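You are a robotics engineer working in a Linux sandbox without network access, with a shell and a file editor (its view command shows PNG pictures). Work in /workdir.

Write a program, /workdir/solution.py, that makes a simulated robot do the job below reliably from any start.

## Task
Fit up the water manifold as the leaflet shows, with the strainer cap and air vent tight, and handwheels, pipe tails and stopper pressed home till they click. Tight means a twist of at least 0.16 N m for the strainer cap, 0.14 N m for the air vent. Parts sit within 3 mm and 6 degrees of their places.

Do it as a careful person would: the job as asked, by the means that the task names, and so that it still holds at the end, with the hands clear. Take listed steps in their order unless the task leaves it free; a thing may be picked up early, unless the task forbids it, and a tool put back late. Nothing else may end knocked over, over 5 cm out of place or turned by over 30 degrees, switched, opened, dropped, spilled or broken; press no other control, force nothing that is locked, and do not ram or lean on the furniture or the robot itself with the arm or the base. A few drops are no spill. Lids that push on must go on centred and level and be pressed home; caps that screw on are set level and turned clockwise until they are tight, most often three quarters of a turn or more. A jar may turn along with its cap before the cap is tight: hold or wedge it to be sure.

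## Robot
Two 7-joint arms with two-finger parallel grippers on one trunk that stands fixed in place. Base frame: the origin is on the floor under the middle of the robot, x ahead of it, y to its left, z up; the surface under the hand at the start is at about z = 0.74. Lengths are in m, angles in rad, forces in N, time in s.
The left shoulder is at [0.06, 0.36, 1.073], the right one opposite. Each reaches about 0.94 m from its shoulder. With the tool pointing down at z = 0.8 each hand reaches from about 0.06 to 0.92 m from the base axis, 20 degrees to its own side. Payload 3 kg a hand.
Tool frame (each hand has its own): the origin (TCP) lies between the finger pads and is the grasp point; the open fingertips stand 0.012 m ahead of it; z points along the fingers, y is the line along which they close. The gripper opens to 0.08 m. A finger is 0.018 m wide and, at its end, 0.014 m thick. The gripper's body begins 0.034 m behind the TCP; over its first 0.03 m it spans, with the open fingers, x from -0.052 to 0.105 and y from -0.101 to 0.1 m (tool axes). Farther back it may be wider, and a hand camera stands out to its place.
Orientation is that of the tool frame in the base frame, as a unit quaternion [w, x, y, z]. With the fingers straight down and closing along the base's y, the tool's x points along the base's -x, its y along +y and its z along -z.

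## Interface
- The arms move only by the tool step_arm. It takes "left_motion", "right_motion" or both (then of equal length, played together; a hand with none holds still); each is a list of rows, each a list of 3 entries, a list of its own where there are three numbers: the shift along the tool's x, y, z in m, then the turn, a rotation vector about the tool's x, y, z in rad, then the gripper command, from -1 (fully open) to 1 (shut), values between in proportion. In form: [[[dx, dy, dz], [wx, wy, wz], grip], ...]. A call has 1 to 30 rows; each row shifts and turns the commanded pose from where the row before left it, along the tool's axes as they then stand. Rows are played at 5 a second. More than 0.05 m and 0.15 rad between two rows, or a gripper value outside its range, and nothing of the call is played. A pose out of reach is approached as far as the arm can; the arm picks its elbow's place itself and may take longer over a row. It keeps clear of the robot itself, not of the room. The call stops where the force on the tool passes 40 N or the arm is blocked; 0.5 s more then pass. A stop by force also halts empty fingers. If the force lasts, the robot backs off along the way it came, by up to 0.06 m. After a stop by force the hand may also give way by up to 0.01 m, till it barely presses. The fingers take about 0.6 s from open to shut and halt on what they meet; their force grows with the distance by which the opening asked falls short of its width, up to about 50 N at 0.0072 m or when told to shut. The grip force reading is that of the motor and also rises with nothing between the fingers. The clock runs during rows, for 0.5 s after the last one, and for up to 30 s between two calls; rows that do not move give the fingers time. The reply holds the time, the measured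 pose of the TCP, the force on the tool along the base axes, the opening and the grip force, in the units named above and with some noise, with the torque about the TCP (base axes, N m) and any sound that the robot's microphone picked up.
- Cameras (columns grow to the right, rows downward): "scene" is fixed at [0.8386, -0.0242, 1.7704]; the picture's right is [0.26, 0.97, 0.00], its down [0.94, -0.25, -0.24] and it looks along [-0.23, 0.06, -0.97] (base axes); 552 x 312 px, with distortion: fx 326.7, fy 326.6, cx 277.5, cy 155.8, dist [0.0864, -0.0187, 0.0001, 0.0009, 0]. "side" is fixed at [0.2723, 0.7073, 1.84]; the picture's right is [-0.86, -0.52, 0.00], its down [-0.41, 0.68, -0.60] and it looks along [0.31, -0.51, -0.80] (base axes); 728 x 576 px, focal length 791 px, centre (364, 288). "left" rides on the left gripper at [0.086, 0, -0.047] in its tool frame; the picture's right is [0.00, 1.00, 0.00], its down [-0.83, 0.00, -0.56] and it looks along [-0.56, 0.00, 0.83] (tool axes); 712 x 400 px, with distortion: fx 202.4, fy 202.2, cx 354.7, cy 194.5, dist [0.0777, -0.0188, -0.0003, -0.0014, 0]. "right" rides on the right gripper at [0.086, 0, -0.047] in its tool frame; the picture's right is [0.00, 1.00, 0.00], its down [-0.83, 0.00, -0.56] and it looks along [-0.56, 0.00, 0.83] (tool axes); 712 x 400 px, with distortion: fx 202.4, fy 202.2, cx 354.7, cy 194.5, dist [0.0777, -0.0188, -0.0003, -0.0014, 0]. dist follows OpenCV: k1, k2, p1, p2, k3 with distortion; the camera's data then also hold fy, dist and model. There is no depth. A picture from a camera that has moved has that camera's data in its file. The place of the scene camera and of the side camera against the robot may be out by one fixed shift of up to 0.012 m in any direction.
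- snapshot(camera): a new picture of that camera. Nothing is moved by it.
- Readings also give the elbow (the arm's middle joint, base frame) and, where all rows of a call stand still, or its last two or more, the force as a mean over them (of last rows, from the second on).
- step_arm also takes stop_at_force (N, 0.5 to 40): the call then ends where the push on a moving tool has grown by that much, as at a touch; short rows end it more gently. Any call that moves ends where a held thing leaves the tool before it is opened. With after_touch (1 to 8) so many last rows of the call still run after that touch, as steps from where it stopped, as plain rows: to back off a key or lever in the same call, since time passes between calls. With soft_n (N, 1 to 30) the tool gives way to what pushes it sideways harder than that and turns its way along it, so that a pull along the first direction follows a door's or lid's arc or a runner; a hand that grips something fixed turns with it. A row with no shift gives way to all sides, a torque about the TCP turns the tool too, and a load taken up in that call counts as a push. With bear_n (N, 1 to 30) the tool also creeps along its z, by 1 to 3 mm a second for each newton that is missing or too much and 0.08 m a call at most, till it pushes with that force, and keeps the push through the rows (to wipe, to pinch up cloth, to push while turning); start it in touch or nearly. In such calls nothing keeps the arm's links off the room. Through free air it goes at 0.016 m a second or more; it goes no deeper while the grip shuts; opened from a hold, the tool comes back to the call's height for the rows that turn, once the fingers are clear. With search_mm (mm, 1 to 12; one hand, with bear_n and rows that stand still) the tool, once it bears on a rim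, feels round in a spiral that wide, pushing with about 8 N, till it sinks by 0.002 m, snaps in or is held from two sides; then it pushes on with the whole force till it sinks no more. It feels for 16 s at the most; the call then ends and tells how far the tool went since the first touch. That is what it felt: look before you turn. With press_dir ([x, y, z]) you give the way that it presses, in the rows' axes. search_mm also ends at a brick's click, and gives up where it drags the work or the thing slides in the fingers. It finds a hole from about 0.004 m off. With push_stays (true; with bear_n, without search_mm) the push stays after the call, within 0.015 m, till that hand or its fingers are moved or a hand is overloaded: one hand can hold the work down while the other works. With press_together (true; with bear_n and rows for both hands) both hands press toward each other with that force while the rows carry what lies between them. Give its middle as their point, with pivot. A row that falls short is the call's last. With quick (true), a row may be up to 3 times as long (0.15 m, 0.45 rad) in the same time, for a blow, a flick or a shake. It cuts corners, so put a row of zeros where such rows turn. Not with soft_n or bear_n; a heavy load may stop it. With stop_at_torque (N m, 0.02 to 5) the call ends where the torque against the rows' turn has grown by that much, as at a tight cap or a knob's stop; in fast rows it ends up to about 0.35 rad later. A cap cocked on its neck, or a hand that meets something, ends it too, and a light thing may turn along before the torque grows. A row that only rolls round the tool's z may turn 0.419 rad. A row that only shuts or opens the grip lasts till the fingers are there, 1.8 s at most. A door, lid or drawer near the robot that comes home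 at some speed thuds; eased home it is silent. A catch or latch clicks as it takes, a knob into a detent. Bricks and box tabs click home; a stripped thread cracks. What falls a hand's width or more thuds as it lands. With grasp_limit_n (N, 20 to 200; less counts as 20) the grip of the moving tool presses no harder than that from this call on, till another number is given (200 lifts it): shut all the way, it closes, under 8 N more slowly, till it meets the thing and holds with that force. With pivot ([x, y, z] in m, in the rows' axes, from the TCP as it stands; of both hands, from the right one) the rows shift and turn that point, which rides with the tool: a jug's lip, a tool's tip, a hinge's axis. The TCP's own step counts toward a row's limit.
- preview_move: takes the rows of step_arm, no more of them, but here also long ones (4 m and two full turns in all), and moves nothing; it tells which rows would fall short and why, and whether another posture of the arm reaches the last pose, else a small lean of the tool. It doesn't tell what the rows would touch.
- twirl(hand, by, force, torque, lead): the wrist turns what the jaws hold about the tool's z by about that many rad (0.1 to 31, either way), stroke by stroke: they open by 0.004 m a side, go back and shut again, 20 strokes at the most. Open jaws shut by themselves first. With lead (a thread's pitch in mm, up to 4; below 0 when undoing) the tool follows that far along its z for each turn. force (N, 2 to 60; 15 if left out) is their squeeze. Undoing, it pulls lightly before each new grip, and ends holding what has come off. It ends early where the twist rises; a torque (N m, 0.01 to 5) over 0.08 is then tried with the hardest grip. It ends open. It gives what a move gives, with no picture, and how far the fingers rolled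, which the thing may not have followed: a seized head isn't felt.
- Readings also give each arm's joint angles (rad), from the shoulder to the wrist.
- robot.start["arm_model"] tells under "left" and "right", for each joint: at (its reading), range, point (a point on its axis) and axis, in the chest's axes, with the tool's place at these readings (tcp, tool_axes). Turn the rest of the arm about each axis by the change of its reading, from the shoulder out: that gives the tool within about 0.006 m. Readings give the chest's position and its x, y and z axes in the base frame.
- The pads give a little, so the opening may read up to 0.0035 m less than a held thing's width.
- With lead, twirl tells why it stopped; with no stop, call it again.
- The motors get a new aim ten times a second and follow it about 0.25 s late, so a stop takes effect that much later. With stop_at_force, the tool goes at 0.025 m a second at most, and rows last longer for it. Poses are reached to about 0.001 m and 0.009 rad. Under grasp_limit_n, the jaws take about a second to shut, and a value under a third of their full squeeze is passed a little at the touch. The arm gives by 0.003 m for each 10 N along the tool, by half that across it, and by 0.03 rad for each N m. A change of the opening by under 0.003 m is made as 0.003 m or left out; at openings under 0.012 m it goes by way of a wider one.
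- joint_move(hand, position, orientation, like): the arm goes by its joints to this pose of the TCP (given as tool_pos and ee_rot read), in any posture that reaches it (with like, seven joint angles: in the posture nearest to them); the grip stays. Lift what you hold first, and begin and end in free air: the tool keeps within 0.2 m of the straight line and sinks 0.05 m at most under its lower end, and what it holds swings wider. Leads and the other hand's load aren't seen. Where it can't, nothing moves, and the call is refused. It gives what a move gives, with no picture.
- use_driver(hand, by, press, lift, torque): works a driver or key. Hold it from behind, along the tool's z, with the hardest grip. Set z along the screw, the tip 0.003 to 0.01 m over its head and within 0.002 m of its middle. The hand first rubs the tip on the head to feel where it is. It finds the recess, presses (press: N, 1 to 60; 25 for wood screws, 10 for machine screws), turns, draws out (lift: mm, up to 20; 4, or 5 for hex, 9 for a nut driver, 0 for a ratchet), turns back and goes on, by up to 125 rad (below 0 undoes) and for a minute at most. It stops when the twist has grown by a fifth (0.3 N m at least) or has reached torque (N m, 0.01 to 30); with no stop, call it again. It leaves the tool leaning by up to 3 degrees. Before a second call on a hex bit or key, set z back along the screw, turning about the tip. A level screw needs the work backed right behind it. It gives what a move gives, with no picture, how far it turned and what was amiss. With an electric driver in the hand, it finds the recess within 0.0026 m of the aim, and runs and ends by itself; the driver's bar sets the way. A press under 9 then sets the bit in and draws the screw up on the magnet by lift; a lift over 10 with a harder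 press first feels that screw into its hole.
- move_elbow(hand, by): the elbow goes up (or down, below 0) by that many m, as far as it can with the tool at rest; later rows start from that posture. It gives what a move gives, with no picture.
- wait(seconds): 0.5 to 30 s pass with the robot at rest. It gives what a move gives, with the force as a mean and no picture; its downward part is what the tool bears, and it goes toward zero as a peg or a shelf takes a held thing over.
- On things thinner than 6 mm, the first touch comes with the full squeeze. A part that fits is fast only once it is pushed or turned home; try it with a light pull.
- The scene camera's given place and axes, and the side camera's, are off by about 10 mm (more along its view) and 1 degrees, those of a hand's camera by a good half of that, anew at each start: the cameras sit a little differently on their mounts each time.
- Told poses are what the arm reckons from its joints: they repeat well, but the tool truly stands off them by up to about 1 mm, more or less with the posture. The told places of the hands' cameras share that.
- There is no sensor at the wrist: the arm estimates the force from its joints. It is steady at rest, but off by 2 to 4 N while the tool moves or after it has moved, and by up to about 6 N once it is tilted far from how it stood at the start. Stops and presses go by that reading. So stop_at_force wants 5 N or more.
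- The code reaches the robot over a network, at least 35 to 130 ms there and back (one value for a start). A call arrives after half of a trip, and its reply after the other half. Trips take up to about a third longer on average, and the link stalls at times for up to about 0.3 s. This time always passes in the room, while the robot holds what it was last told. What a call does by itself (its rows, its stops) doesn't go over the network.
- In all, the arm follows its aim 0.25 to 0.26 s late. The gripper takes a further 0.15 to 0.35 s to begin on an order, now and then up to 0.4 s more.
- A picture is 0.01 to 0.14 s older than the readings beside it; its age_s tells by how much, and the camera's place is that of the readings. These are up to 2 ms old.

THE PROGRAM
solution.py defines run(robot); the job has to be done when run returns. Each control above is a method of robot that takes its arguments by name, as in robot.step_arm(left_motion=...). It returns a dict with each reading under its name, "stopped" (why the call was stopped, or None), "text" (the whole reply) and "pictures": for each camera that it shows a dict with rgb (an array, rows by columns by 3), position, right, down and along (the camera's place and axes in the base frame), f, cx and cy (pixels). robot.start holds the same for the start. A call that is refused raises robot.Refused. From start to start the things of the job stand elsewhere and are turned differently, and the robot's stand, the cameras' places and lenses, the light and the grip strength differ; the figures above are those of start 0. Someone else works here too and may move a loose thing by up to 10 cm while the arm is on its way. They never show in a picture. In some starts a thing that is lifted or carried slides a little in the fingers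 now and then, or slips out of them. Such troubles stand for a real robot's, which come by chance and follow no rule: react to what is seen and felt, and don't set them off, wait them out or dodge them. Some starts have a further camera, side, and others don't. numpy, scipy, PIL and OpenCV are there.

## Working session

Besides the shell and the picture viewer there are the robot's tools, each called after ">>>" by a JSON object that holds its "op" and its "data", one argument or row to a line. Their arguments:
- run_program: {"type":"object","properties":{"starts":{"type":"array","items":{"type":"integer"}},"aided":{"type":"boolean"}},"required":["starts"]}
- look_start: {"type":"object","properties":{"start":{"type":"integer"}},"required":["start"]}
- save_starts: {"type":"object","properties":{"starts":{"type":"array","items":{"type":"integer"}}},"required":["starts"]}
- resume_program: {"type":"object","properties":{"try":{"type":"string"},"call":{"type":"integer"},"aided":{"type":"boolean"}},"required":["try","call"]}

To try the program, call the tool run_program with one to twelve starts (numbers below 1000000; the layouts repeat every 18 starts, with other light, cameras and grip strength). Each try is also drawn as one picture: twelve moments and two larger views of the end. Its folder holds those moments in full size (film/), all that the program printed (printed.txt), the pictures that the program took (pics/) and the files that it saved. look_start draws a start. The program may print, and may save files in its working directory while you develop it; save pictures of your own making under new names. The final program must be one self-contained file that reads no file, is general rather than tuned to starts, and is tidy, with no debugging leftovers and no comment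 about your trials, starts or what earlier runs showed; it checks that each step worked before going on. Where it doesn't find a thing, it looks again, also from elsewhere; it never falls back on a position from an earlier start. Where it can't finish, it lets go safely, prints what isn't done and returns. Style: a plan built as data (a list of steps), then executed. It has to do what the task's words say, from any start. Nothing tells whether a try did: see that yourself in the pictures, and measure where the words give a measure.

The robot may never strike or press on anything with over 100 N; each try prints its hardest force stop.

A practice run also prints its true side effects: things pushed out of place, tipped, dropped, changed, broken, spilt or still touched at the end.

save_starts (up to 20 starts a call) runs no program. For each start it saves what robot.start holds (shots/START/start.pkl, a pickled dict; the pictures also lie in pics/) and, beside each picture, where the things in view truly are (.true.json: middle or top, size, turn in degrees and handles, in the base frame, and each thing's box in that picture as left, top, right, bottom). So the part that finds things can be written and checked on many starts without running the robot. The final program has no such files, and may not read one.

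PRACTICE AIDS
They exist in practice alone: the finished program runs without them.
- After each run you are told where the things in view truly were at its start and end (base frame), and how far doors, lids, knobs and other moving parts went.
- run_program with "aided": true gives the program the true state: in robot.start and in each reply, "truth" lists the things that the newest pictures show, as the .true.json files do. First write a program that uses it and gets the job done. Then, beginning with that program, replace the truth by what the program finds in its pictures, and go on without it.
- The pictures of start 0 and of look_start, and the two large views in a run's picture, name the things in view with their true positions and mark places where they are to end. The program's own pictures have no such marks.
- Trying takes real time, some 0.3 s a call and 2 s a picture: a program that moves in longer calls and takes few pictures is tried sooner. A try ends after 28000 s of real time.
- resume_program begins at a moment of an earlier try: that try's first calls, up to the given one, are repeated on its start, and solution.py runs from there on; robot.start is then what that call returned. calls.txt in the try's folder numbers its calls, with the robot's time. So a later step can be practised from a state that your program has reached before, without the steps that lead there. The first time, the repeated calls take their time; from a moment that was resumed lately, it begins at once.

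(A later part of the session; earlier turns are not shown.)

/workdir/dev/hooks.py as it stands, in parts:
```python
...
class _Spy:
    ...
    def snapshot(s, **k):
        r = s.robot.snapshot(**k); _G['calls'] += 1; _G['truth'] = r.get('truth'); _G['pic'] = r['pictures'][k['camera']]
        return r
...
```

>>> {"op": "resume_program", "data": {
  "try": "012_start3",
  "call": 63,
  "aided": true
}}

```text
start 3: the program ran to its end; ended at 254 s after 124 calls; force stops 0; side effects: none; picture: runs/014_start3/film.png
truly, at the start (base frame, m): water manifold middle [0.6, -0.013, 0.776], turned 161.0 degrees; strainer middle [0.693, 0.343, 0.776], turned -69.0 degrees; strainer cap middle [0.7, 0.28, 0.763], turned -14.0 degrees; air vent middle [0.753, 0.319, 0.762], turned 8.0 degrees; handwheel middle [0.597, 0.396, 0.761], turned -61.0 degrees; pipe tail middle [0.619, -0.407, 0.798], turned -102.0 degrees; handwheel middle [0.652, 0.359, 0.761], turned -89.0 degrees; pipe tail middle [0.568, -0.263, 0.798], turned -102.0 degrees; handwheel middle [0.867, 0.313, 0.753], turned -62.0 degrees; pipe tail middle [0.646, -0.28, 0.798], turned -102.0 degrees; handwheel middle [0.597, 0.285, 0.761], turned -34.0 degrees; blanking stopper middle [0.632, -0.32, 0.759], turned -17.0 degrees; pipe board middle [0.634, -0.339, 0.752], turned -102.0 degrees; valve parts board middle [0.663, 0.3, 0.744], turned -89.0 degrees; leaflet middle [0.92, -0.034, 0.873], turned -91.0 degrees
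truly, at the end (base frame, m): water manifold middle [0.6, -0.013, 0.776], turned 161.0 degrees; strainer middle [0.702, -0.085, 0.792], turned -71.0 degrees; strainer cap middle [0.732, 0.27, 0.763], turned -23.0 degrees; air vent middle [0.753, 0.321, 0.762], turned 98.0 degrees; handwheel middle [0.598, 0.396, 0.761], turned -61.0 degrees; pipe tail middle [0.619, -0.407, 0.798], turned -102.0 degrees; handwheel middle [0.652, 0.359, 0.761], turned -89.0 degrees; pipe tail middle [0.568, -0.263, 0.798], turned -102.0 degrees; handwheel middle [0.867, 0.313, 0.753], turned -62.0 degrees; pipe tail middle [0.646, -0.28, 0.798], turned -102.0 degrees; handwheel middle [0.597, 0.285, 0.761], turned -34.0 degrees; blanking stopper middle [0.632, -0.32, 0.759], turned -17.0 degrees; valve parts board middle [0.664, 0.3, 0.744], turned -89.0 degrees; orange work t-shirt middle [0.612, -0.619, 0.784], its own corners (two of the hem, then the upper outer ends) [[0.62, -0.712, 0.743], [0.594, -0.608, 0.742], [0.741, -0.699, 0.752], [0.553, -0.687, 0.741]], the middle of its top edge [0.644, -0.508, 0.745], 12% lying open; leaflet middle [0.92, -0.034, 0.873], turned -91.0 degrees; pipe board middle [0.634, -0.339, 0.752], turned -102.0 degrees
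20 rel 274 0.038 0.038 21.3 moved [ 8. -1.  1.] [0.8, -0.2, 0.5]
   after wiggle [0. 0. 0.]
20 rel 271 0.038 0.038 16.7 moved [ 8. -3.  0.] [-0.2, -1.3, 4.3]
   after wiggle [0. 0. 0.]
20 rel 271 0.038 0.038 16.7 moved [ 8. -2. -1.] [0.8, -1.4, 0.2]
   after wiggle [0. 0. 0.]
20 rel 270 0.038 0.038 16.5 moved [ 8. -4.  1.] [2.0, 0.0, 1.9]
   after wiggle [-1.  0. -1.]
20 rel 271 0.038 0.038 16.2 moved [1. 0. 0.] [1.7, 0.1, 1.1]
20 rel 272 0.038 0.038 16.8 moved [0. 0. 0.] [1.2, 0.0, 1.0]
20 rel 269 0.038 0.038 16.3 moved [-1. -1.  0.] [1.5, 0.1, 0.7]
20 rel 267 0.038 0.038 16.6 moved [1. 0. 0.] [1.4, -0.7, 2.1]
20 rel 264 0.038 0.0376 16.3 moved [0. 1. 0.] [0.9, -0.6, 0.6]
20 rel 260 0.0373 0.0373 16.4 moved [-1.  0.  0.] [1.6, 0.3, 1.2]
20 rel 258 0.037 0.037 16.9 moved [0. 0. 0.] [1.0, -0.3, 1.3]
200 rel 255 0.0366 0.0363 41.4 moved [1. 0. 0.] [0.3, -1.1, 1.0]
200 rel 255 0.037 0.037 41.5 moved [-1.  0.  0.] [2.2, -1.3, 0.7]
200 rel 258 0.037 0.037 41.9 moved [ 0. -1.  0.] [1.1, -0.4, 1.1]
200 rel 260 0.0373 0.0373 41.5 moved [0. 0. 0.] [1.9, -0.7, 1.2]
200 rel 262 0.0376 0.0376 42.5 moved [1. 1. 0.] [1.5, -1.5, 1.1]
200 rel 265 0.038 0.038 41.8 moved [0. 0. 0.] [2.2, -1.1, 1.6]
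200 rel 268 0.038 0.038 41.4 moved [-1.  0.  0.] [1.1, -1.1, 1.1]
200 rel 270 0.038 0.038 42.3 moved [1. 0. 0.] [1.5, -1.4, 1.6]
200 rel 273 0.038 0.038 41.8 moved [0. 0. 0.] [1.8, -0.6, 1.5]
200 rel 276 0.038 0.038 41.7 moved [0. 0. 0.] [0.9, -1.2, 1.1]
200 rel 279 0.0376 0.0373 41.6 moved [0. 0. 0.] [0.6, -0.6, 1.8]
```

```bash
cd /workdir && cat > solution.py <<'EOF'
import numpy as np, cv2
Z=[0,0,0]
def run(robot):
    def show(t,r): print(t,np.round(np.array(r['left_tool_pos'])*1e3,1),r['left_contact_force'],r['left_moment'],r['left_opening'],'q7',r['left_joint angles'][6],r['stopped'] and r['stopped'][:60],[l for l in r['text'].split('\n') if 'heard' in l or 'rolled' in l])
    def pic():
        s=robot.snapshot(camera='left'); print('   ',[(t['centre'],t['yaw'],t['tilt']) for t in s['truth'] if t['name'] in('strainer cap','water manifold')])
    r=robot.step_arm(left_motion=[[[0,0,0.003],Z,1],[Z,Z,1]]); show('near',r)
    r=robot.step_arm(left_motion=[[Z,Z,1]]*8,bear_n=5); show('bear',r); pic()
    for k in range(3):
        r=robot.twirl(hand='left',by=2.5 if k<2 else 31,force=20,torque=0.32,lead=1.5); show('twirl',r); pic()
        if r['stopped']: break
    r=robot.step_arm(left_motion=[[[0,0,-0.02],Z,1-r['left_opening']/0.04],[Z,Z,1-r['left_opening']/0.04]]); show('up',r); pic()
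EOF
```

```text
(no output)
```

>>> {"op": "resume_program", "data": {
  "try": "012_start3",
  "call": 69,
  "aided": true
}}

```text
start 3: the program ran to its end; ended at 166 s after 7 calls; force stops 1, the hardest at 40 N; side effects: manifold strainer cap is still touched; picture: runs/015_start3/film.png
truly, at the start (base frame, m): water manifold middle [0.6, -0.013, 0.776], turned 161.0 degrees; strainer middle [0.693, 0.343, 0.776], turned -69.0 degrees; strainer cap middle [0.7, 0.28, 0.763], turned -14.0 degrees; air vent middle [0.753, 0.319, 0.762], turned 8.0 degrees; handwheel middle [0.597, 0.396, 0.761], turned -61.0 degrees; pipe tail middle [0.619, -0.407, 0.798], turned -102.0 degrees; handwheel middle [0.652, 0.359, 0.761], turned -89.0 degrees; pipe tail middle [0.568, -0.263, 0.798], turned -102.0 degrees; handwheel middle [0.867, 0.313, 0.753], turned -62.0 degrees; pipe tail middle [0.646, -0.28, 0.798], turned -102.0 degrees; handwheel middle [0.597, 0.285, 0.761], turned -34.0 degrees; blanking stopper middle [0.632, -0.32, 0.759], turned -17.0 degrees; pipe board middle [0.634, -0.339, 0.752], turned -102.0 degrees; valve parts board middle [0.663, 0.3, 0.744], turned -89.0 degrees; leaflet middle [0.92, -0.034, 0.873], turned -91.0 degrees
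truly, at the end (base frame, m): water manifold middle [0.602, -0.026, 0.783], turned 157.0 degrees; strainer cap middle [0.697, -0.105, 0.828], turned -95.0 degrees; air vent middle [0.752, 0.321, 0.762], turned 98.0 degrees; handwheel middle [0.597, 0.396, 0.761], turned -61.0 degrees; pipe tail middle [0.619, -0.407, 0.798], turned -102.0 degrees; handwheel middle [0.652, 0.359, 0.761], turned -89.0 degrees; pipe tail middle [0.568, -0.263, 0.798], turned -102.0 degrees; handwheel middle [0.867, 0.313, 0.753], turned -62.0 degrees; pipe tail middle [0.646, -0.28, 0.798], turned -102.0 degrees; handwheel middle [0.597, 0.285, 0.761], turned -34.0 degrees; blanking stopper middle [0.632, -0.32, 0.759], turned -17.0 degrees; leaflet middle [0.92, -0.034, 0.873], turned -91.0 degrees; pipe board middle [0.634, -0.339, 0.752], turned -102.0 degrees; orange work t-shirt middle [0.612, -0.619, 0.784], its own corners (two of the hem, then the upper outer ends) [[0.62, -0.712, 0.743], [0.594, -0.608, 0.742], [0.741, -0.699, 0.752], [0.553, -0.687, 0.741]], the middle of its top edge [0.644, -0.508, 0.745], 12% lying open; valve parts board middle [0.663, 0.3, 0.744], turned -89.0 degrees
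near [702.1 -85.1 824.3] [1.5, -0.9, -0.2] [-0.01, 0.26, 0.12] 0.0376 q7 -1.051 None []
bear [701.9 -84.5 821.1] [-2.1, 3.3, 4.0] [-0.09, 0.24, 0.02] 0.0376 q7 -1.051 None []
    [([0.6, -0.013, 0.776], 161.0, 0), ([0.702, -0.085, 0.816], -15.0, 0)]
twirl [699.2 -84.3 820.8] [-2.0, 3.0, -3.2] [-0.04, 0.35, -0.19] 0.0795 q7 -2.377 the force on the tool passed its limit at 40 N (the readings ['fingers rolled: 2.443']
    [([0.601, -0.026, 0.776], 157.0, 0), ([0.698, -0.105, 0.816], -95.0, 0)]
up [697.7 -83.3 833.1] [-0.3, 0.6, -18.2] [-0.03, -0.38, -0.22] 0.0799 q7 -2.363 None []
    [([0.602, -0.026, 0.783], 157.0, 3), ([0.697, -0.105, 0.828], -95.0, 3)]
```

```bash
cd /workdir && cat > solution.py <<'EOF'
import numpy as np, cv2
from scipy.spatial.transform import Rotation as R
Z=[0,0,0]
def run(robot):
    st={}
    def go(rows,g,**k):
        st['r']=robot.step_arm(left_motion=[[list(a),list(b),g] for a,b in rows]+[[Z,Z,g]],**k); return st['r']
    def cap(save=None):
        s=robot.snapshot(camera='left'); t=[t for t in s['truth'] if t['name']=='strainer cap'][0]
        if save: cv2.imwrite(save,s['pictures']['left']['rgb'][...,::-1])
        r=st['r']; w,x,y,z=r['left_ee_rot']; M=R.from_quat([x,y,z,w]).as_matrix()
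        return M.T@(np.array(t['centre'])-r['left_tool_pos']),t['tilt']
    g=1-0.054/0.04
    def test(name):
        go([],1); o=st['r']['left_opening']; go([],g); c,t=cap('s_'+name+'.png'); print(name,o,np.round(c*1e3),t); return abs(c[1])>0.004
    test('first')
    def peel(axis,a):
        w=np.zeros(3); w[axis]=a; go([(Z,w.tolist())],g); F=st['r']['left_contact_force']; go([(Z,(-w).tolist())],g); print('  F',F)
    def down():
        go([([0,0,0.002],Z)]*3,g); F=st['r']['left_contact_force']; go([([0,0,-0.006],Z)],g); print('  F',F)
    for name,f in (('rollx+',lambda:peel(0,0.14)),('rollx-',lambda:peel(0,-0.14)),('pitch+',lambda:peel(1,0.14)),('down',down)):
        f()
        if not test(name): break
EOF
```

```text
(no output)
```

>>> {"op": "resume_program", "data": {
  "try": "012_start3",
  "call": 63,
  "aided": true
}}

```text
start 3: the program ran to its end; ended at 146 s after 23 calls; force stops 0; side effects: manifold strainer cap is still touched; picture: runs/016_start3/film.png
truly, at the start (base frame, m): water manifold middle [0.6, -0.013, 0.776], turned 161.0 degrees; strainer middle [0.693, 0.343, 0.776], turned -69.0 degrees; strainer cap middle [0.7, 0.28, 0.763], turned -14.0 degrees; air vent middle [0.753, 0.319, 0.762], turned 8.0 degrees; handwheel middle [0.597, 0.396, 0.761], turned -61.0 degrees; pipe tail middle [0.619, -0.407, 0.798], turned -102.0 degrees; handwheel middle [0.652, 0.359, 0.761], turned -89.0 degrees; pipe tail middle [0.568, -0.263, 0.798], turned -102.0 degrees; handwheel middle [0.867, 0.313, 0.753], turned -62.0 degrees; pipe tail middle [0.646, -0.28, 0.798], turned -102.0 degrees; handwheel middle [0.597, 0.285, 0.761], turned -34.0 degrees; blanking stopper middle [0.632, -0.32, 0.759],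 turned -17.0 degrees; pipe board middle [0.634, -0.339, 0.752], turned -102.0 degrees; valve parts board middle [0.663, 0.3, 0.744], turned -89.0 degrees; leaflet middle [0.92, -0.034, 0.873], turned -91.0 degrees
truly, at the end (base frame, m): water manifold middle [0.6, -0.013, 0.776], turned 161.0 degrees; strainer middle [0.702, -0.085, 0.792], turned -71.0 degrees; strainer cap middle [0.708, 0.279, 0.764], turned -14.0 degrees; air vent middle [0.752, 0.321, 0.762], turned 98.0 degrees; handwheel middle [0.598, 0.396, 0.761], turned -61.0 degrees; pipe tail middle [0.619, -0.407, 0.798], turned -102.0 degrees; handwheel middle [0.652, 0.359, 0.761], turned -89.0 degrees; pipe tail middle [0.568, -0.263, 0.798], turned -102.0 degrees; handwheel middle [0.867, 0.313, 0.753], turned -62.0 degrees; pipe tail middle [0.646, -0.28, 0.798], turned -102.0 degrees; handwheel middle [0.597, 0.285, 0.761], turned -34.0 degrees; blanking stopper middle [0.632, -0.32, 0.759], turned -17.0 degrees; valve parts board middle [0.664, 0.3, 0.744], turned -89.0 degrees; orange work t-shirt middle [0.612, -0.619, 0.784], its own corners (two of the hem, then the upper outer ends) [[0.62, -0.712, 0.743], [0.594, -0.608, 0.742], [0.741, -0.699, 0.752], [0.553, -0.687, 0.741]], the middle of its top edge [0.644, -0.508, 0.745], 12% lying open; leaflet middle [0.92, -0.034, 0.873], turned -91.0 degrees; pipe board middle [0.634, -0.339, 0.752], turned -102.0 degrees
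first 0.0373 [-1.  8.  5.] 1
  F [2.7, -1.1, 6.5]
rollx+ 0.0376 [-1.  8.  5.] 1
  F [2.3, -1.7, 1.3]
rollx- 0.0376 [-1.  8.  5.] 1
  F [-1.4, -1.5, 5.2]
pitch+ 0.0376 [-1.  9.  5.] 1
  F [-3.1, 0.9, 11.0]
down 0.0376 [-0.  8.  5.] 1
```

```bash
cd /workdir && python - <<'EOF'
import cv2,numpy as np
a=[cv2.imread(f'runs/016_start3/s_{n}.png')[200:330,280:480] for n in ('first','down')]
a=[cv2.resize((255*(x/255.)**0.55).astype(np.uint8),None,fx=4,fy=4,interpolation=cv2.INTER_CUBIC) for x in a]
cv2.imwrite('tmp/a.png',np.hstack(a))
EOF
```

```text
(no output)
```

View /workdir/tmp/a.png

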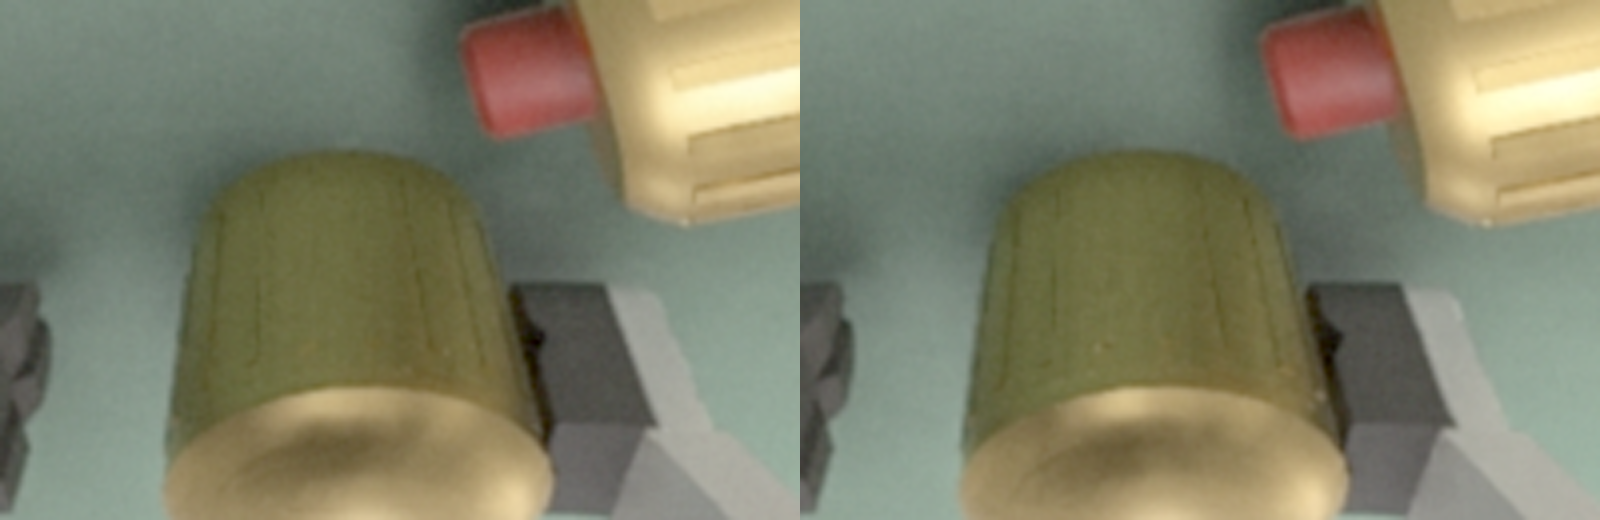

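```bash
cd /workdir && cat build.sh && wc -l src/*.py && cat src/g_job.py
```

```text
cd /workdir; cat src/*.py > solution.py; [ "$1" = final ] || cat dev/hooks.py >> solution.py; python -c "import ast;ast.parse(open('solution.py').read())" && wc -l solution.py
   60 src/a_geom.py
  254 src/b_view.py
  216 src/c_shapes.py
  214 src/d_things.py
  146 src/e_scene.py
  165 src/f_arm.py
  638 src/g_job.py
 1693 total


# ---------------------------------------------------------------- the plan

@dataclass(frozen=True)
class Step:
    """Fit a part to a seat, whose mouth is given in the manifold's axes.

    means: "lower", "screw" or "press". entered, home: how far its foot lies under the mouth
    once it has found the seat, and at the end. twist: what counts as tight.
    """
    part: str
    mouth: np.ndarray
    means: str
    entered: float
    home: float
    twist: float = 0.0


def leaflet_plan():
    colours = ("blue", "green", "yellow", "black")
    return [
        Step("strainer", POT, "lower", 40 * MM, 40 * MM),
        Step("strainer cap", POT, "screw", 3 * MM, 8 * MM, twist=0.16),
        Step("air vent", STUD, "screw", 4 * MM, 10 * MM, twist=0.14),
        *(Step(f"{colour} handwheel", spindle, "press", 9 * MM, 10.5 * MM) for colour, spindle in zip(colours, SPINDLES)),
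        Step("stopper", OUTLETS[3], "press", 19 * MM, 20.5 * MM),
        *(Step(f"{colour} pipe tail", outlet, "press", 19 * MM, 20.5 * MM) for colour, outlet in zip(colours[:3], OUTLETS)),
    ]


# Where the left hand looks from (x, y, z, yaw, pitch); the right hand mirrors them.
SURVEY = [(0.55, 0.42, 0.95, 0, -30), (0.70, 0.42, 0.95, 0, -5), (0.68, 0.32, 0.95, 70, -20), (0.68, 0.22, 0.95, -80, -15),
          (0.68, 0.06, 0.95, 0, 0), (0.55, 0.10, 0.95, -40, -25), (0.55, 0.20, 0.93, 60, 10)]
SECOND_SURVEY = [(0.50, 0.30, 0.95, -70, -20), (0.78, 0.40, 0.96, -20, 0), (0.72, 0.45, 0.95, 90, -10), (0.72, 0.15, 0.96, -140, -10),
                 (0.60, 0.0, 0.95, 30, -15)]
PARK = (0.45, 0.50, 1.05, 0, 0)
HOVER = 0.06
YAWS = range(0, 360, 10)


# ---------------------------------------------------------------- choosing grips

@dataclass
class Grip:
    cost: float
    arm: Arm
    tool: Pose
    width: float
    opening: float


def cheapest(options):
    best = min(options, key=lambda option: option[0] if isinstance(option, tuple) else option.cost, default=None)
    return best if best and (best[0] if isinstance(best, tuple) else best.cost) < math.inf else None


def pinch(shape, hold):
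    """The width at which the pads meet a part that sits so in the tool, or None if they would meet it badly."""
    if abs(hold.axis[1]) > 0.9:
        return shape.length
    heights = np.arange(0.5 * MM, shape.length, MM)
    local = hold @ (heights[:, None] * UP)
    radii = shape.radii(heights)[(abs(local[:, 0]) < 9 * MM) & (local[:, 2] > -8 * MM) & (local[:, 2] < 11 * MM)]
    if np.sum(radii > radii.max(initial=0) - 0.6 * MM) < 6 or gap(hand_boxes(2 * radii.max() + 2 * MM), hold @ shape.skin) < -0.6 * MM:
        return None
    return 2 * radii.max()


def spun(pose, angle, about):
    spin = turn(UP * angle)
    return Pose(about + spin @ (pose.place - about), spin @ pose.axes)


def tilt_of(axis):
    return math.degrees(math.acos(np.clip(axis[2], -1, 1)))


def upright(pose):
    return pose.axis[2] > 0.95


def lying(pose):
    return abs(pose.axis[2]) < 0.9


class Planner:
    """Works out where the tools can go, given what is known about the table."""

    def __init__(self, scene, arms):
        self.scene, self.arms = scene, arms

    def headroom(self, tool, opening):
        corners = tool @ box_points(hand_boxes(opening))
        return np.min(corners[:, 2] - self.scene.ground(corners))

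    def room(self, tool, width, obstacles):
        """The cost of tight room round a tool that holds this width, and the opening that suits it."""
        local = tool.inverse() @ obstacles
        options = []
        for spare in (8 * MM, 5 * MM, 3 * MM):
            opening = min(0.08, width + 2 * spare)
            clear = min(gap(hand_boxes(opening), local), gap(hand_boxes(width), local))
            if clear > MM:
                options.append((2 * MM / min(clear, spare) + MM / clear, opening))
            if clear > 8 * MM:
                break
        return min(options, default=(math.inf, None))

    def tools_for(self, part, heights, pitches, yaws):
        """Tool poses whose fingers close across the part at these heights, each with its pitch and the width that they meet."""
        for height, pitch in itertools.product(heights, pitches):
            point, width = part.pose @ (UP * height), None
            for yaw in yaws:
                axes = tool_axes(yaw, pitch)
                if not lying(part.pose):
                    axes = turn(np.cross(UP, part.pose.axis * np.sign(part.pose.axis[2]))) @ axes
                tool = Pose(point, axes)
                back = max(0.0, 1.5 * MM - self.headroom(tool, 2 * part.shape.radius + 0.01)) / -tool.axis[2]
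                tool = tool.shifted(-back * tool.axis)
                if width is None or back > 0:
                    width = pinch(part.shape, tool.inverse() @ part.pose)
                if width and back < 9 * MM:
                    yield tool, pitch, width, back

    def grips(self, part, heights, pitches, yaws=YAWS):
        obstacles = self.scene.obstacles(part)
        obstacles = obstacles[np.linalg.norm(obstacles - part.middle(), axis=1) < 0.3]
        for tool, pitch, width, back in self.tools_for(part, heights, pitches, yaws):
            strains = [(arm.strain(tool) + arm.strain(tool.shifted(HOVER * UP)) / 4, arm) for arm in self.arms]
            if min(strain for strain, _ in strains) < math.inf:
                tight, opening = self.room(tool, width, obstacles)
                for strain, arm in strains:
                    if strain + tight < math.inf:
                        away = 0.1 * angle_between(arm.pose, tool) + 0.3 * np.linalg.norm(arm.pose.place - tool.place)
                        yield Grip(strain + tight + away + abs(pitch) / 20 + back / (6 * MM), arm, tool, width, opening)

    def placing(self, arm, part, hold, width, target, turns=YAWS):
        """The best tool pose that puts the held part at the target, spun any way: (cost, tool, opening)."""
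        obstacles = self.scene.obstacles(part)
        obstacles = obstacles[np.linalg.norm(obstacles - target.place, axis=1) < 0.3]
        options = []
        for angle in np.radians(turns):
            tool = spun(target @ hold.inverse(), angle, part.middle(target))
            strain = arm.strain(tool) + arm.strain(tool.shifted(HOVER * UP)) / 4
            if strain < math.inf and self.headroom(tool, width + 0.01) > 0.5 * MM:
                tight, opening = self.room(tool, width, obstacles)
                options.append((strain + tight + 0.1 * angle_between(arm.pose, tool), tool, opening))
        return cheapest(options)

    def seat(self, step):
        return standing(self.scene.manifold @ (step.mouth - UP * step.home))

    def fitting_grip(self, part, step):
        """A grip with which one arm can take the standing part and fit it, too."""
        best = {}
        for pitch in (0,) if step.means == "screw" else (0, 10, 20, 30):
            for grip in self.grips(part, [part.shape.grip], [pitch]):
                best[grip.arm, pitch] = min(best.get((grip.arm, pitch), grip), grip, key=lambda each: each.cost)
        options = []
        for grip in best.values():
            placing = self.placing(grip.arm, part, grip.tool.inverse() @ part.pose, grip.width, self.seat(step))
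            if placing:
                options.append(replace(grip, cost=grip.cost + placing[0]))
        return cheapest(options)

    def fitting_cost(self, arm, part, step):
        """How well this arm could fit the part if it stood within easy reach."""
        costs = [math.inf]
        for pitch in (0,) if step.means == "screw" else (0, 10, 20, 30):
            hold = Pose(UP * part.shape.grip, tool_axes(0, pitch)).inverse()
            placing = self.placing(arm, part, hold, 2 * part.shape.radius, self.seat(step), YAWS[::2])
            costs += [placing[0] + pitch / 20] if placing else []
        return min(costs)

    def giving_grip(self, part):
        """A grip near the foot that leaves the top to the other hand."""
        if not lying(part.pose):
            return cheapest(self.grips(part, [part.shape.give - 3.5 * MM], [0]))
        x, y, rise = part.pose.axis
        yaw, pitch = math.degrees(math.atan2(y, x)), math.degrees(math.asin(rise))
        return cheapest(self.grips(part, [part.shape.give, part.shape.give - 4 * MM], [pitch, pitch + 10, pitch + 20], [yaw]))

    def any_grip(self, part):
        shape = part.shape
        if not lying(part.pose):
            heights = [shape.grip, shape.grip + 3 * MM] if upright(part.pose) else [shape.give - 3.5 * MM, shape.give + 6 * MM]
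            return cheapest(self.grips(part, heights, (0, 10, 20, 30, 40)))
        yaw = math.degrees(math.atan2(part.pose.axis[1], part.pose.axis[0]))
        across = self.grips(part, np.linspace(4 * MM, shape.length - 4 * MM, 7), (-20, -10, 0, 10, 20, 30, 40), [yaw, yaw + 180])
        ends = self.grips(part, [shape.length / 2] if shape.length < 0.065 else [], (-20, 0, 20, 35), [yaw + 90, yaw - 90])
        return cheapest([*across, *(replace(grip, cost=grip.cost + 2) for grip in ends)])

    def resting(self, arm, tilts, next_arm):
        """Where the held part is put down for the next arm, at the first of these tilts that suits: (cost, tool, opening)."""
        part = arm.held
        spots, room = self.scene.free_spots(part)
        cost = 0.06 / np.minimum(room, 0.09) + np.linalg.norm(spots - arm.pose.place, axis=1)
        for each in (arm, next_arm):
            far = np.linalg.norm((spots - each.shoulder)[:, :2], axis=1)
            cost += 30 * np.maximum(0, far - 0.72) + 10 * np.maximum(0, 0.45 - far)
        for tilt in tilts:
            pitch = min(np.arange(-50, 70, 0.5), key=lambda each: abs(tilt_of(tool_axes(0, each) @ arm.hold.axis) - tilt) + abs(each) / 50)
            axes, options = tool_axes(0, pitch) @ arm.hold.axes, []
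            axis = axes[:, 2]
            for index in np.argsort(cost)[:120:6] if abs(tilt_of(axis) - tilt) < 4 else ():
                foot = (spots[index] - axis * part.shape.length / 2) * [1, 1, 0] + UP * (spots[index][2] + part.shape.lowest(axis[2]))
                target, turns = Pose(foot, axes), YAWS[::2]
                if lying(target):
                    ahead = spots[index] - next_arm.shoulder
                    turns = np.degrees(math.atan2(ahead[1], ahead[0]) - math.atan2(axis[1], axis[0]) + next_arm.side * np.arange(-2.4, 1.2, 0.3))
                placing = self.placing(arm, part, arm.hold, arm.width, target, turns)
                if placing:
                    options.append((placing[0] + cost[index],) + placing[1:])
            if options:
                return cheapest(options)
        raise Trouble(f"there is no room to put the {part.name} down")

    def handing(self, giver, taker):
        """Where the two tools meet to pass the held part: (cost, giver's tool, the taker's tool in the part's axes, opening)."""
        part, shape = giver.held, giver.held.shape
        giving = giver.hold.inverse() @ box_points(hand_boxes(giver.width), 4 * MM)
        across = giver.hold.inverse().axes[:, 1]
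        takes = []
        for yaw in math.degrees(math.atan2(across[1], across[0])) + np.arange(0, 360, 90):
            for height in max(shape.grip, shape.give + 0.02) + np.arange(0, 12, 1.5) * MM:
                take = Pose(UP * height, tool_axes(yaw))
                width = pinch(shape, take.inverse())
                if width and min(gap(hand_boxes(width + extra), take.inverse() @ giving) for extra in (0, 0.008, 0.016)) > 2.5 * MM:
                    takes.append((take, width))
                    break
        obstacles, options = self.scene.obstacles(part), []
        for rise, angle in itertools.product(np.radians((0, 15, 30, 45, 60)), np.radians(range(0, 360, 30))):
            axes = along(UP, np.array([0, taker.side * math.cos(rise), math.sin(rise)])).axes @ turn(UP * angle)
            for (take, width), height in itertools.product(takes, (0.88, 0.92, 0.96, 1.0)):
                pose = Pose(np.array([0.53, 0, height]), axes)
                tools = (giver, pose @ giver.hold.inverse()), (taker, pose @ take)
                cost = sum(arm.strain(tool) + (1 + tool.axis[2]) ** 2 for arm, tool in tools) + 8 * (height - 0.88)
                options.append((cost, tools, take, width))
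        for cost, tools, take, width in sorted(options, key=lambda option: option[0]):
            if cost < math.inf and all(gap(hand_boxes(0.06), each.inverse() @ obstacles) > 0.02 and self.headroom(each, 0.06) > 0.03
                                       for _, tool in tools for each in (tool, tool.shifted(-HOVER * tool.axis))):
                return tools[0][1], take, width
        raise Trouble(f"there is no way to pass the {part.name} to the other hand")

    def route(self, arm, end, obstacles):
        """Poses that lead up, across as low as is clear, and down to the end."""
        start, boxes = arm.pose, hand_boxes(arm.opening)
        if arm.held:
            load = arm.hold @ arm.held.shape.skin
            boxes = np.vstack([boxes, [[load.min(0), load.max(0)]]])
        corners = box_points(boxes)
        for height in np.arange(max(start.place[2], end.place[2]), 1.2, 0.015):
            first, last = (pose.shifted(UP * (height - pose.place[2])) for pose in (start, end))
            across = arm.path(first, last)
            if all(gap(boxes, pose.inverse() @ obstacles) > 0.014 and (pose @ corners)[:, 2].min() > BOARD_TOP + 0.014
                   for pose in [first] + across + arm.path(first, last, 0.015)):
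                climb = arm.path(start, first) if height > start.place[2] + MM else []
                return climb + across + (arm.path(last, end) if height > end.place[2] + MM else [])
        raise Trouble(f"the {arm.hand} hand has no clear way to its next pose")


# ---------------------------------------------------------------- doing the job

class Fitter:
    def __init__(self, robot):
        self.rig = Rig(robot)
        self.arms = [Arm(self.rig, hand) for hand in HANDS]
        self.scene = Scene(make_parts())
        self.planner = Planner(self.scene, self.arms)
        self.parts = {part.name: part for part in self.scene.parts}
        self.first_manifold = None

    def other(self, arm):
        return self.arms[arm is self.arms[0]]

    # ---- moving

    @staticmethod
    def station(arm, x, y, z, yaw, pitch):
        return Pose(np.array([x, arm.side * y, z]), tool_axes(arm.side * yaw, pitch))

    def travel(self, arm, end):
        """Takes the tool to a pose in free air, over whatever is in between."""
        for attempt in range(3):
            if self.scene.manifold is None:
                stopped = arm.play(arm.path(arm.pose, end))
< truncated lines 298-349 >
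...     tool = next((tool for tool in tools if arm.strain(tool) < 2 and gap(hand_boxes(0.08), tool.inverse() @ obstacles) > 0.02), None)
            if tool and len(views) < count:
                self.travel(arm, tool)
                views.append(arm.look())
        return views

    def confirm(self, arm, part):
        """Measures the part from close by; tells whether it is still about where it was."""
        before = part.pose
        views = [arm.look()]
        if lying(before):
            views += self.circle_round(arm, part.middle(), 1)
        for more in (0, 2):
            views += self.circle_round(arm, part.middle(before), more)
            pose = self.scene.settle(part, before, views, (8, 4, 2))
            if likeness(part, pose, views)[0] > FOUND:
                part.pose = pose
                break
        else:
            self.scene.find([part], views, np.linalg.norm((FLOOR_PLAN - before.place)[..., :2], axis=2) < 0.16)
        return part.pose and np.linalg.norm(part.middle() - part.middle(before)) < 6 * MM and part.pose.axis @ before.axis > 0.98

    def check_hold(self, arm, view):
        """Looks whether the part still sits in the fingers as it did, and follows it if it has slid; tells whether it has."""
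        tool, options = Pose(view.tool_place, view.tool_axes), []
        shifts = grid(np.arange(-8, 9) * MM, [0.0], np.arange(-8, 16) * MM).reshape(-1, 3)
        downhill = unit(-UP @ tool.axes * [1, 0, 1])
        unlikely = 12 * np.linalg.norm(shifts - np.maximum(shifts @ downhill, 0)[:, None] * downhill * 0.7, axis=1)
        for lean in np.radians(np.arange(-24, 25, 2)):
            hold = Pose(np.zeros(3), turn([0, lean, 0])) @ arm.hold
            pose = tool @ hold
            score = sharpness(view, arm.held.edges(pose.inverse() @ view.place).moved(pose.place, pose.axes), shifts @ tool.axes.T)
            score -= unlikely + 0.25 * abs(lean)
            options.append((score.max(), score[(abs(shifts).max(1) < 1.5 * MM) & (abs(lean) < 0.01)].max(initial=-1), hold.shifted(shifts[score.argmax()])))
        best, _, hold = max(options, key=lambda option: option[0])
        slid = best > max(option[1] for option in options) + 0.05
        if slid:
            arm.hold = hold
        return slid

    def measure_manifold(self, arm, view):
        """The manifold as this view has it; it is looked for afresh if it is not where it was."""
        for attempt in range(2):
            known = self.scene.manifold
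            seen = Pose(*refine([view], manifold_probes, known.place, known.axes, freedom((4, 4, 0.5), (0.15, 0.15, 2)), (9, 5, 3, 2)))
            if fit_score([view], manifold_probes, seen) > 0.35:
                self.scene.move_manifold(seen)
                return seen
            here = arm.pose
            self.scene.move_manifold(find_manifold([view] + self.circle_round(arm, known.place + 0.1 * UP, 3)))
            if np.linalg.norm(self.scene.manifold.place - known.place) > 0.01:
                break
            self.travel(arm, here)
            view = arm.look()
        raise Trouble("the manifold is not where it was")

    # ---- handling

    def take(self, grip, part):
        arm = grip.arm
        self.travel(arm, grip.tool.shifted(HOVER / 2 * UP))
        arm.open(grip.opening)
        stopped = arm.line(grip.tool, stop_at_force=9)
        if stopped and np.linalg.norm(arm.pose.place - grip.tool.place) > 2.5 * MM:
            raise Trouble(f"the fingers met something on the way down to the {part.name}")
        if not arm.shut(grip.width):
            raise Trouble(f"the fingers shut at {arm.opening / MM:.0f} mm on the {part.name}")
        hold = arm.pose.inverse() @ part.pose
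        if abs(hold.axis[1]) < 0.9:
            point = hold @ (UP * hold.inverse().place[2])
            axes = turn(np.cross(hold.axis, unit(hold.axis * [1, 0, 1]))) @ hold.axes
            hold = Pose(point * [1, 0, 1] - axes[:, 2] * hold.inverse().place[2], axes)
        arm.held, arm.hold, arm.width, part.pose = part, hold, grip.width, None
        arm.shift(0.03 * UP)

    def put_down(self, arm, next_arm):
        """Sets the held part on a free spot: upright if the grip allows it, else in any way that it can rest."""
        part = arm.held
        tilts = [0, *(90 - math.degrees(rise) for rise in part.shape.lying), 90, 180]
        for _ in range(3):
            _, tool, opening = self.planner.resting(arm, tilts, next_arm)
            self.travel(arm, tool.shifted(0.025 * UP))
            if not self.check_hold(arm, arm.look()):
                break
        arm.line(tool.shifted(0.008 * UP))
        arm.line(tool.shifted(-0.008 * UP), stride=0.003, stop_at_force=5)
        part.pose = tool @ arm.hold
        arm.open(opening)
        arm.shift(HOVER * UP)

    @staticmethod
    def aligned(arm, target):
        """The tool pose, turned as little as may be from the present one, that brings the held part's foot and axis to the target's."""
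        now = arm.pose @ arm.hold
        swing = np.cross(now.axis, target.axis)
        return Pose(target.place, turn(unit(swing) * math.asin(np.linalg.norm(swing))) @ now.axes) @ arm.hold.inverse()

    def hand_over(self, giver):
        """Passes the held part to the other hand, which takes it by the top."""
        part, taker = giver.held, self.other(giver)
        for _ in range(3):
            tool, take, width = self.planner.handing(giver, taker)
            self.travel(giver, tool)
            if not self.check_hold(giver, giver.look()):
                break
        taker.open(width + 0.016)
        meeting = giver.pose @ giver.hold @ take
        self.travel(taker, meeting.shifted(-0.14 * meeting.axis))
        taker.line(meeting.shifted(-0.03 * meeting.axis))
        if taker.line(meeting, stop_at_force=10) or not taker.shut(width):
            taker.open(width + 0.016)
            taker.shift(-0.14 * taker.pose.axis)
            raise Trouble(f"the {taker.hand} hand did not get hold of the {part.name}")
        taker.held, taker.hold, taker.width = part, take.inverse(), width
        giver.open(giver.width + 0.014)
        giver.shift(-0.1 * giver.pose.axis)
        self.park(giver)
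        return taker

    def fetch(self, step):
        """Ends with the part upright in a hand that can fit it, and returns that arm."""
        part, planner, fresh = self.parts[step.part], self.planner, False
        for _ in range(14):
            if part.pose is None:
                self.survey()
                if part.pose is None:
                    raise Trouble(f"the {part.name} is nowhere to be seen")
            ready = planner.fitting_grip(part, step) if upright(part.pose) else planner.giving_grip(part)
            grip = ready or planner.any_grip(part)
            if not grip:
                raise Trouble(f"the fingers cannot get at the {part.name}")
            arm = grip.arm
            self.alone(arm)
            if fresh is not arm:
                arm.open(0.08)
                self.travel(arm, grip.tool.shifted(HOVER * UP))
                fresh = self.confirm(arm, part) and arm
                continue
            axis, fresh = part.pose.axis, False
            fitter = min(self.arms, key=lambda each: planner.fitting_cost(each, part, step))
            self.take(grip, part)
            if ready and axis[2] > 0.95:
                return arm
            if ready:
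                self.put_down(self.hand_over(arm), fitter)
            else:
                self.put_down(arm, fitter if axis[2] > 0.9 else arm)
        raise Trouble(f"the {part.name} could not be brought into a hand")

    # ---- fitting

    def depth(self, arm, mouth):
        return mouth[2] - (arm.pose @ arm.hold).place[2]

    def insert(self, arm, step):
        """Lowers the held part into its seat, feeling for it if it lands on the rim; returns the mouth and the opening to let go with."""
        part = arm.held
        for attempt in range(4):
            placing = self.planner.placing(arm, part, arm.hold, arm.width, self.planner.seat(step).shifted(2 * MM * UP))
            if not placing:
                raise Trouble(f"the hand has no room to fit the {part.name}")
            _, tool, opening = placing
            self.travel(arm, tool.shifted(UP * (step.home + 0.014)))
            view = arm.look()
            self.check_hold(arm, view)
            mouth = self.measure_manifold(arm, view) @ step.mouth
            tool = self.aligned(arm, standing(mouth))
            if angle_between(tool, arm.pose) > 0.06 or np.linalg.norm((tool.place - arm.pose.place)[:2]) > 0.008:
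                continue
            arm.line(tool.shifted(6 * MM * UP))
            arm.line(tool.shifted(2 * MM * UP))
            arm.line(tool.shifted(-UP * (step.home + 2 * MM)), stride=0.003, stop_at_force=6)
            if self.depth(arm, mouth) < min(step.entered / 2, step.entered - 1.5 * MM):
                arm.rest(bear_n=8, search_mm=3, press_dir=(-UP @ arm.pose.axes).tolist())
                if step.entered > 0.01:
                    arm.shift(-UP * max(MM, step.home + 2 * MM - self.depth(arm, mouth)), stride=0.003, stop_at_force=6)
            if self.depth(arm, mouth) > 0.65 * step.entered:
                return mouth, opening
            arm.shift(UP * (max(0.0, self.depth(arm, mouth)) + 0.016))
        raise Trouble(f"the {part.name} did not find its seat")

    def press_home(self, arm, step, mouth):
        """Presses till it clicks; a light pull then has to meet a hold."""
        for force in (25, 36):
            heard = len(self.rig.sounds)
            arm.shift(-UP * (0.014 + max(0.0, step.home - self.depth(arm, mouth))), stride=0.002, stop_at_force=force)
            if any("snap" in sound or "click" in sound for sound in self.rig.sounds[heard:]):
                return
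        raise Trouble(f"the {arm.held.name} did not click")

    def screw_tight(self, arm, step):
        """Turns the part clockwise till the twist rises well over what counts as tight."""
        part = arm.held
        part.pose, arm.held = arm.pose @ arm.hold, None
        for _ in range(5):
            reply = self.rig.call("twirl", hand=arm.hand, by=31, force=20, torque=2 * step.twist, lead=1.5)
            arm.grip = 1 - arm.opening / 0.04
            if reply["stopped"]:
                break
        if "torque" not in (reply["stopped"] or ""):
            raise Trouble(f"the {part.name} did not come tight: {reply['stopped']}")

    def draw_near(self, step):
        """Slides the manifold a little toward an arm if neither can reach a screwed seat from straight above."""
        seat = self.scene.manifold @ step.mouth
        arm = min(self.arms, key=lambda each: np.linalg.norm((seat - each.shoulder)[:2]))
        toward = (arm.shoulder - seat) * [1, 1, 0]
        moved = np.linalg.norm(self.scene.manifold.place - self.first_manifold.place)
        distance = min(np.linalg.norm(toward) - 0.775, 0.04 - moved)
        if distance < 0.012:
            return
        options = []
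        handle = Part("outlet", Turned([(0, 12.5, 16, 12.5, "brass")]), "brass")
        for outlet in OUTLETS:
            handle.pose = standing(self.scene.manifold @ (outlet - 0.016 * UP))
            obstacles = self.scene.obstacles()
            obstacles = obstacles[np.linalg.norm((obstacles - handle.pose.place)[:, :2], axis=1) > 0.014]
            for tool, pitch, width, _ in self.planner.tools_for(handle, [0.016], (0, 10, 20), YAWS):
                tight, opening = self.planner.room(tool, width, obstacles)
                options += [Grip(each.strain(tool) + tight + pitch / 20 + 5 * np.linalg.norm(outlet - step.mouth), each, tool, width, opening)
                            for each in self.arms]
        grip = cheapest(options)
        if not grip:
            raise Trouble("the manifold is out of reach")
        arm, held = grip.arm, self.scene.manifold.inverse() @ grip.tool
        self.alone(arm)
        arm.open(grip.opening)
        self.travel(arm, grip.tool.shifted(0.04 * UP))
        tool = self.measure_manifold(arm, arm.look()) @ held
        if arm.line(tool, stop_at_force=9) or not arm.shut(grip.width):
            raise Trouble("the fingers did not get hold of the manifold")
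        arm.shift(unit(toward) * distance, stride=0.005, stop_at_force=30)
        self.scene.move_manifold(self.scene.manifold.shifted(arm.pose.place - tool.place))
        arm.open(grip.opening)
        arm.shift(HOVER * UP)
        self.measure_manifold(arm, arm.look())

    def check_seated(self, arm, step):
        """Looks whether the part sits at its place on the manifold."""
        part, views = self.parts[step.part], [arm.look()]
        for more in (0, 2):
            views += self.circle_round(arm, self.planner.seat(step).place + UP * part.shape.length, more)
            self.measure_manifold(arm, views[-1])
            seat = self.planner.seat(step)
            seen = Pose(*refine(views, part.probes, seat.place, seat.axes, freedom((0.5, 0.5, 4), (1, 1, 0)), (6, 3, 2)))
            score = likeness(part, seen, views)[0]
            if score > 0.15 and np.linalg.norm(seen.place - seat.place) < 2.5 * MM:
                part.pose, part.fitted = seat, True
                return
        raise Trouble(f"the {part.name} is not seen at its place")

    def fit(self, step):
        if step.means == "screw":
            self.draw_near(step)
        arm = self.fetch(step)
        part = arm.held
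        mouth, opening = self.insert(arm, step)
        if step.means == "press":
            self.press_home(arm, step, mouth)
        elif step.means == "screw":
            self.screw_tight(arm, step)
        arm.open(opening)
        part.pose = self.planner.seat(step)
        arm.shift(0.05 * UP)
        arm.open(0.08)
        self.check_seated(arm, step)

    def let_go(self):
        """Puts down what the hands hold and lifts them clear."""
        for arm in self.arms:
            try:
                if arm.held:
                    arm.shift(0.03 * UP)
                    self.alone(arm)
                    self.put_down(arm, arm)
                elif arm.pose.place[2] < 0.9:
                    arm.open(arm.opening + 0.008)
                    arm.shift(0.05 * UP)
            except Trouble as trouble:
                print(f"While letting go: {trouble}.")


def run(robot):
    fitter, plan = Fitter(robot), leaflet_plan()
    fitter.start()
    for step in plan:
        for attempt in range(3):
            try:
                fitter.fit(step)
                break
            except Trouble as trouble:
                print(f"Fitting the {step.part}: {trouble}.")
                fitter.let_go()
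                fitter.survey()
        else:
            break
    for arm in fitter.arms:
        fitter.park(arm)
    missing = [step.part for step in plan if not fitter.parts[step.part].fitted]
    print("Not done: " + ", ".join(missing) + "." if missing else "The manifold is fitted up.")
```

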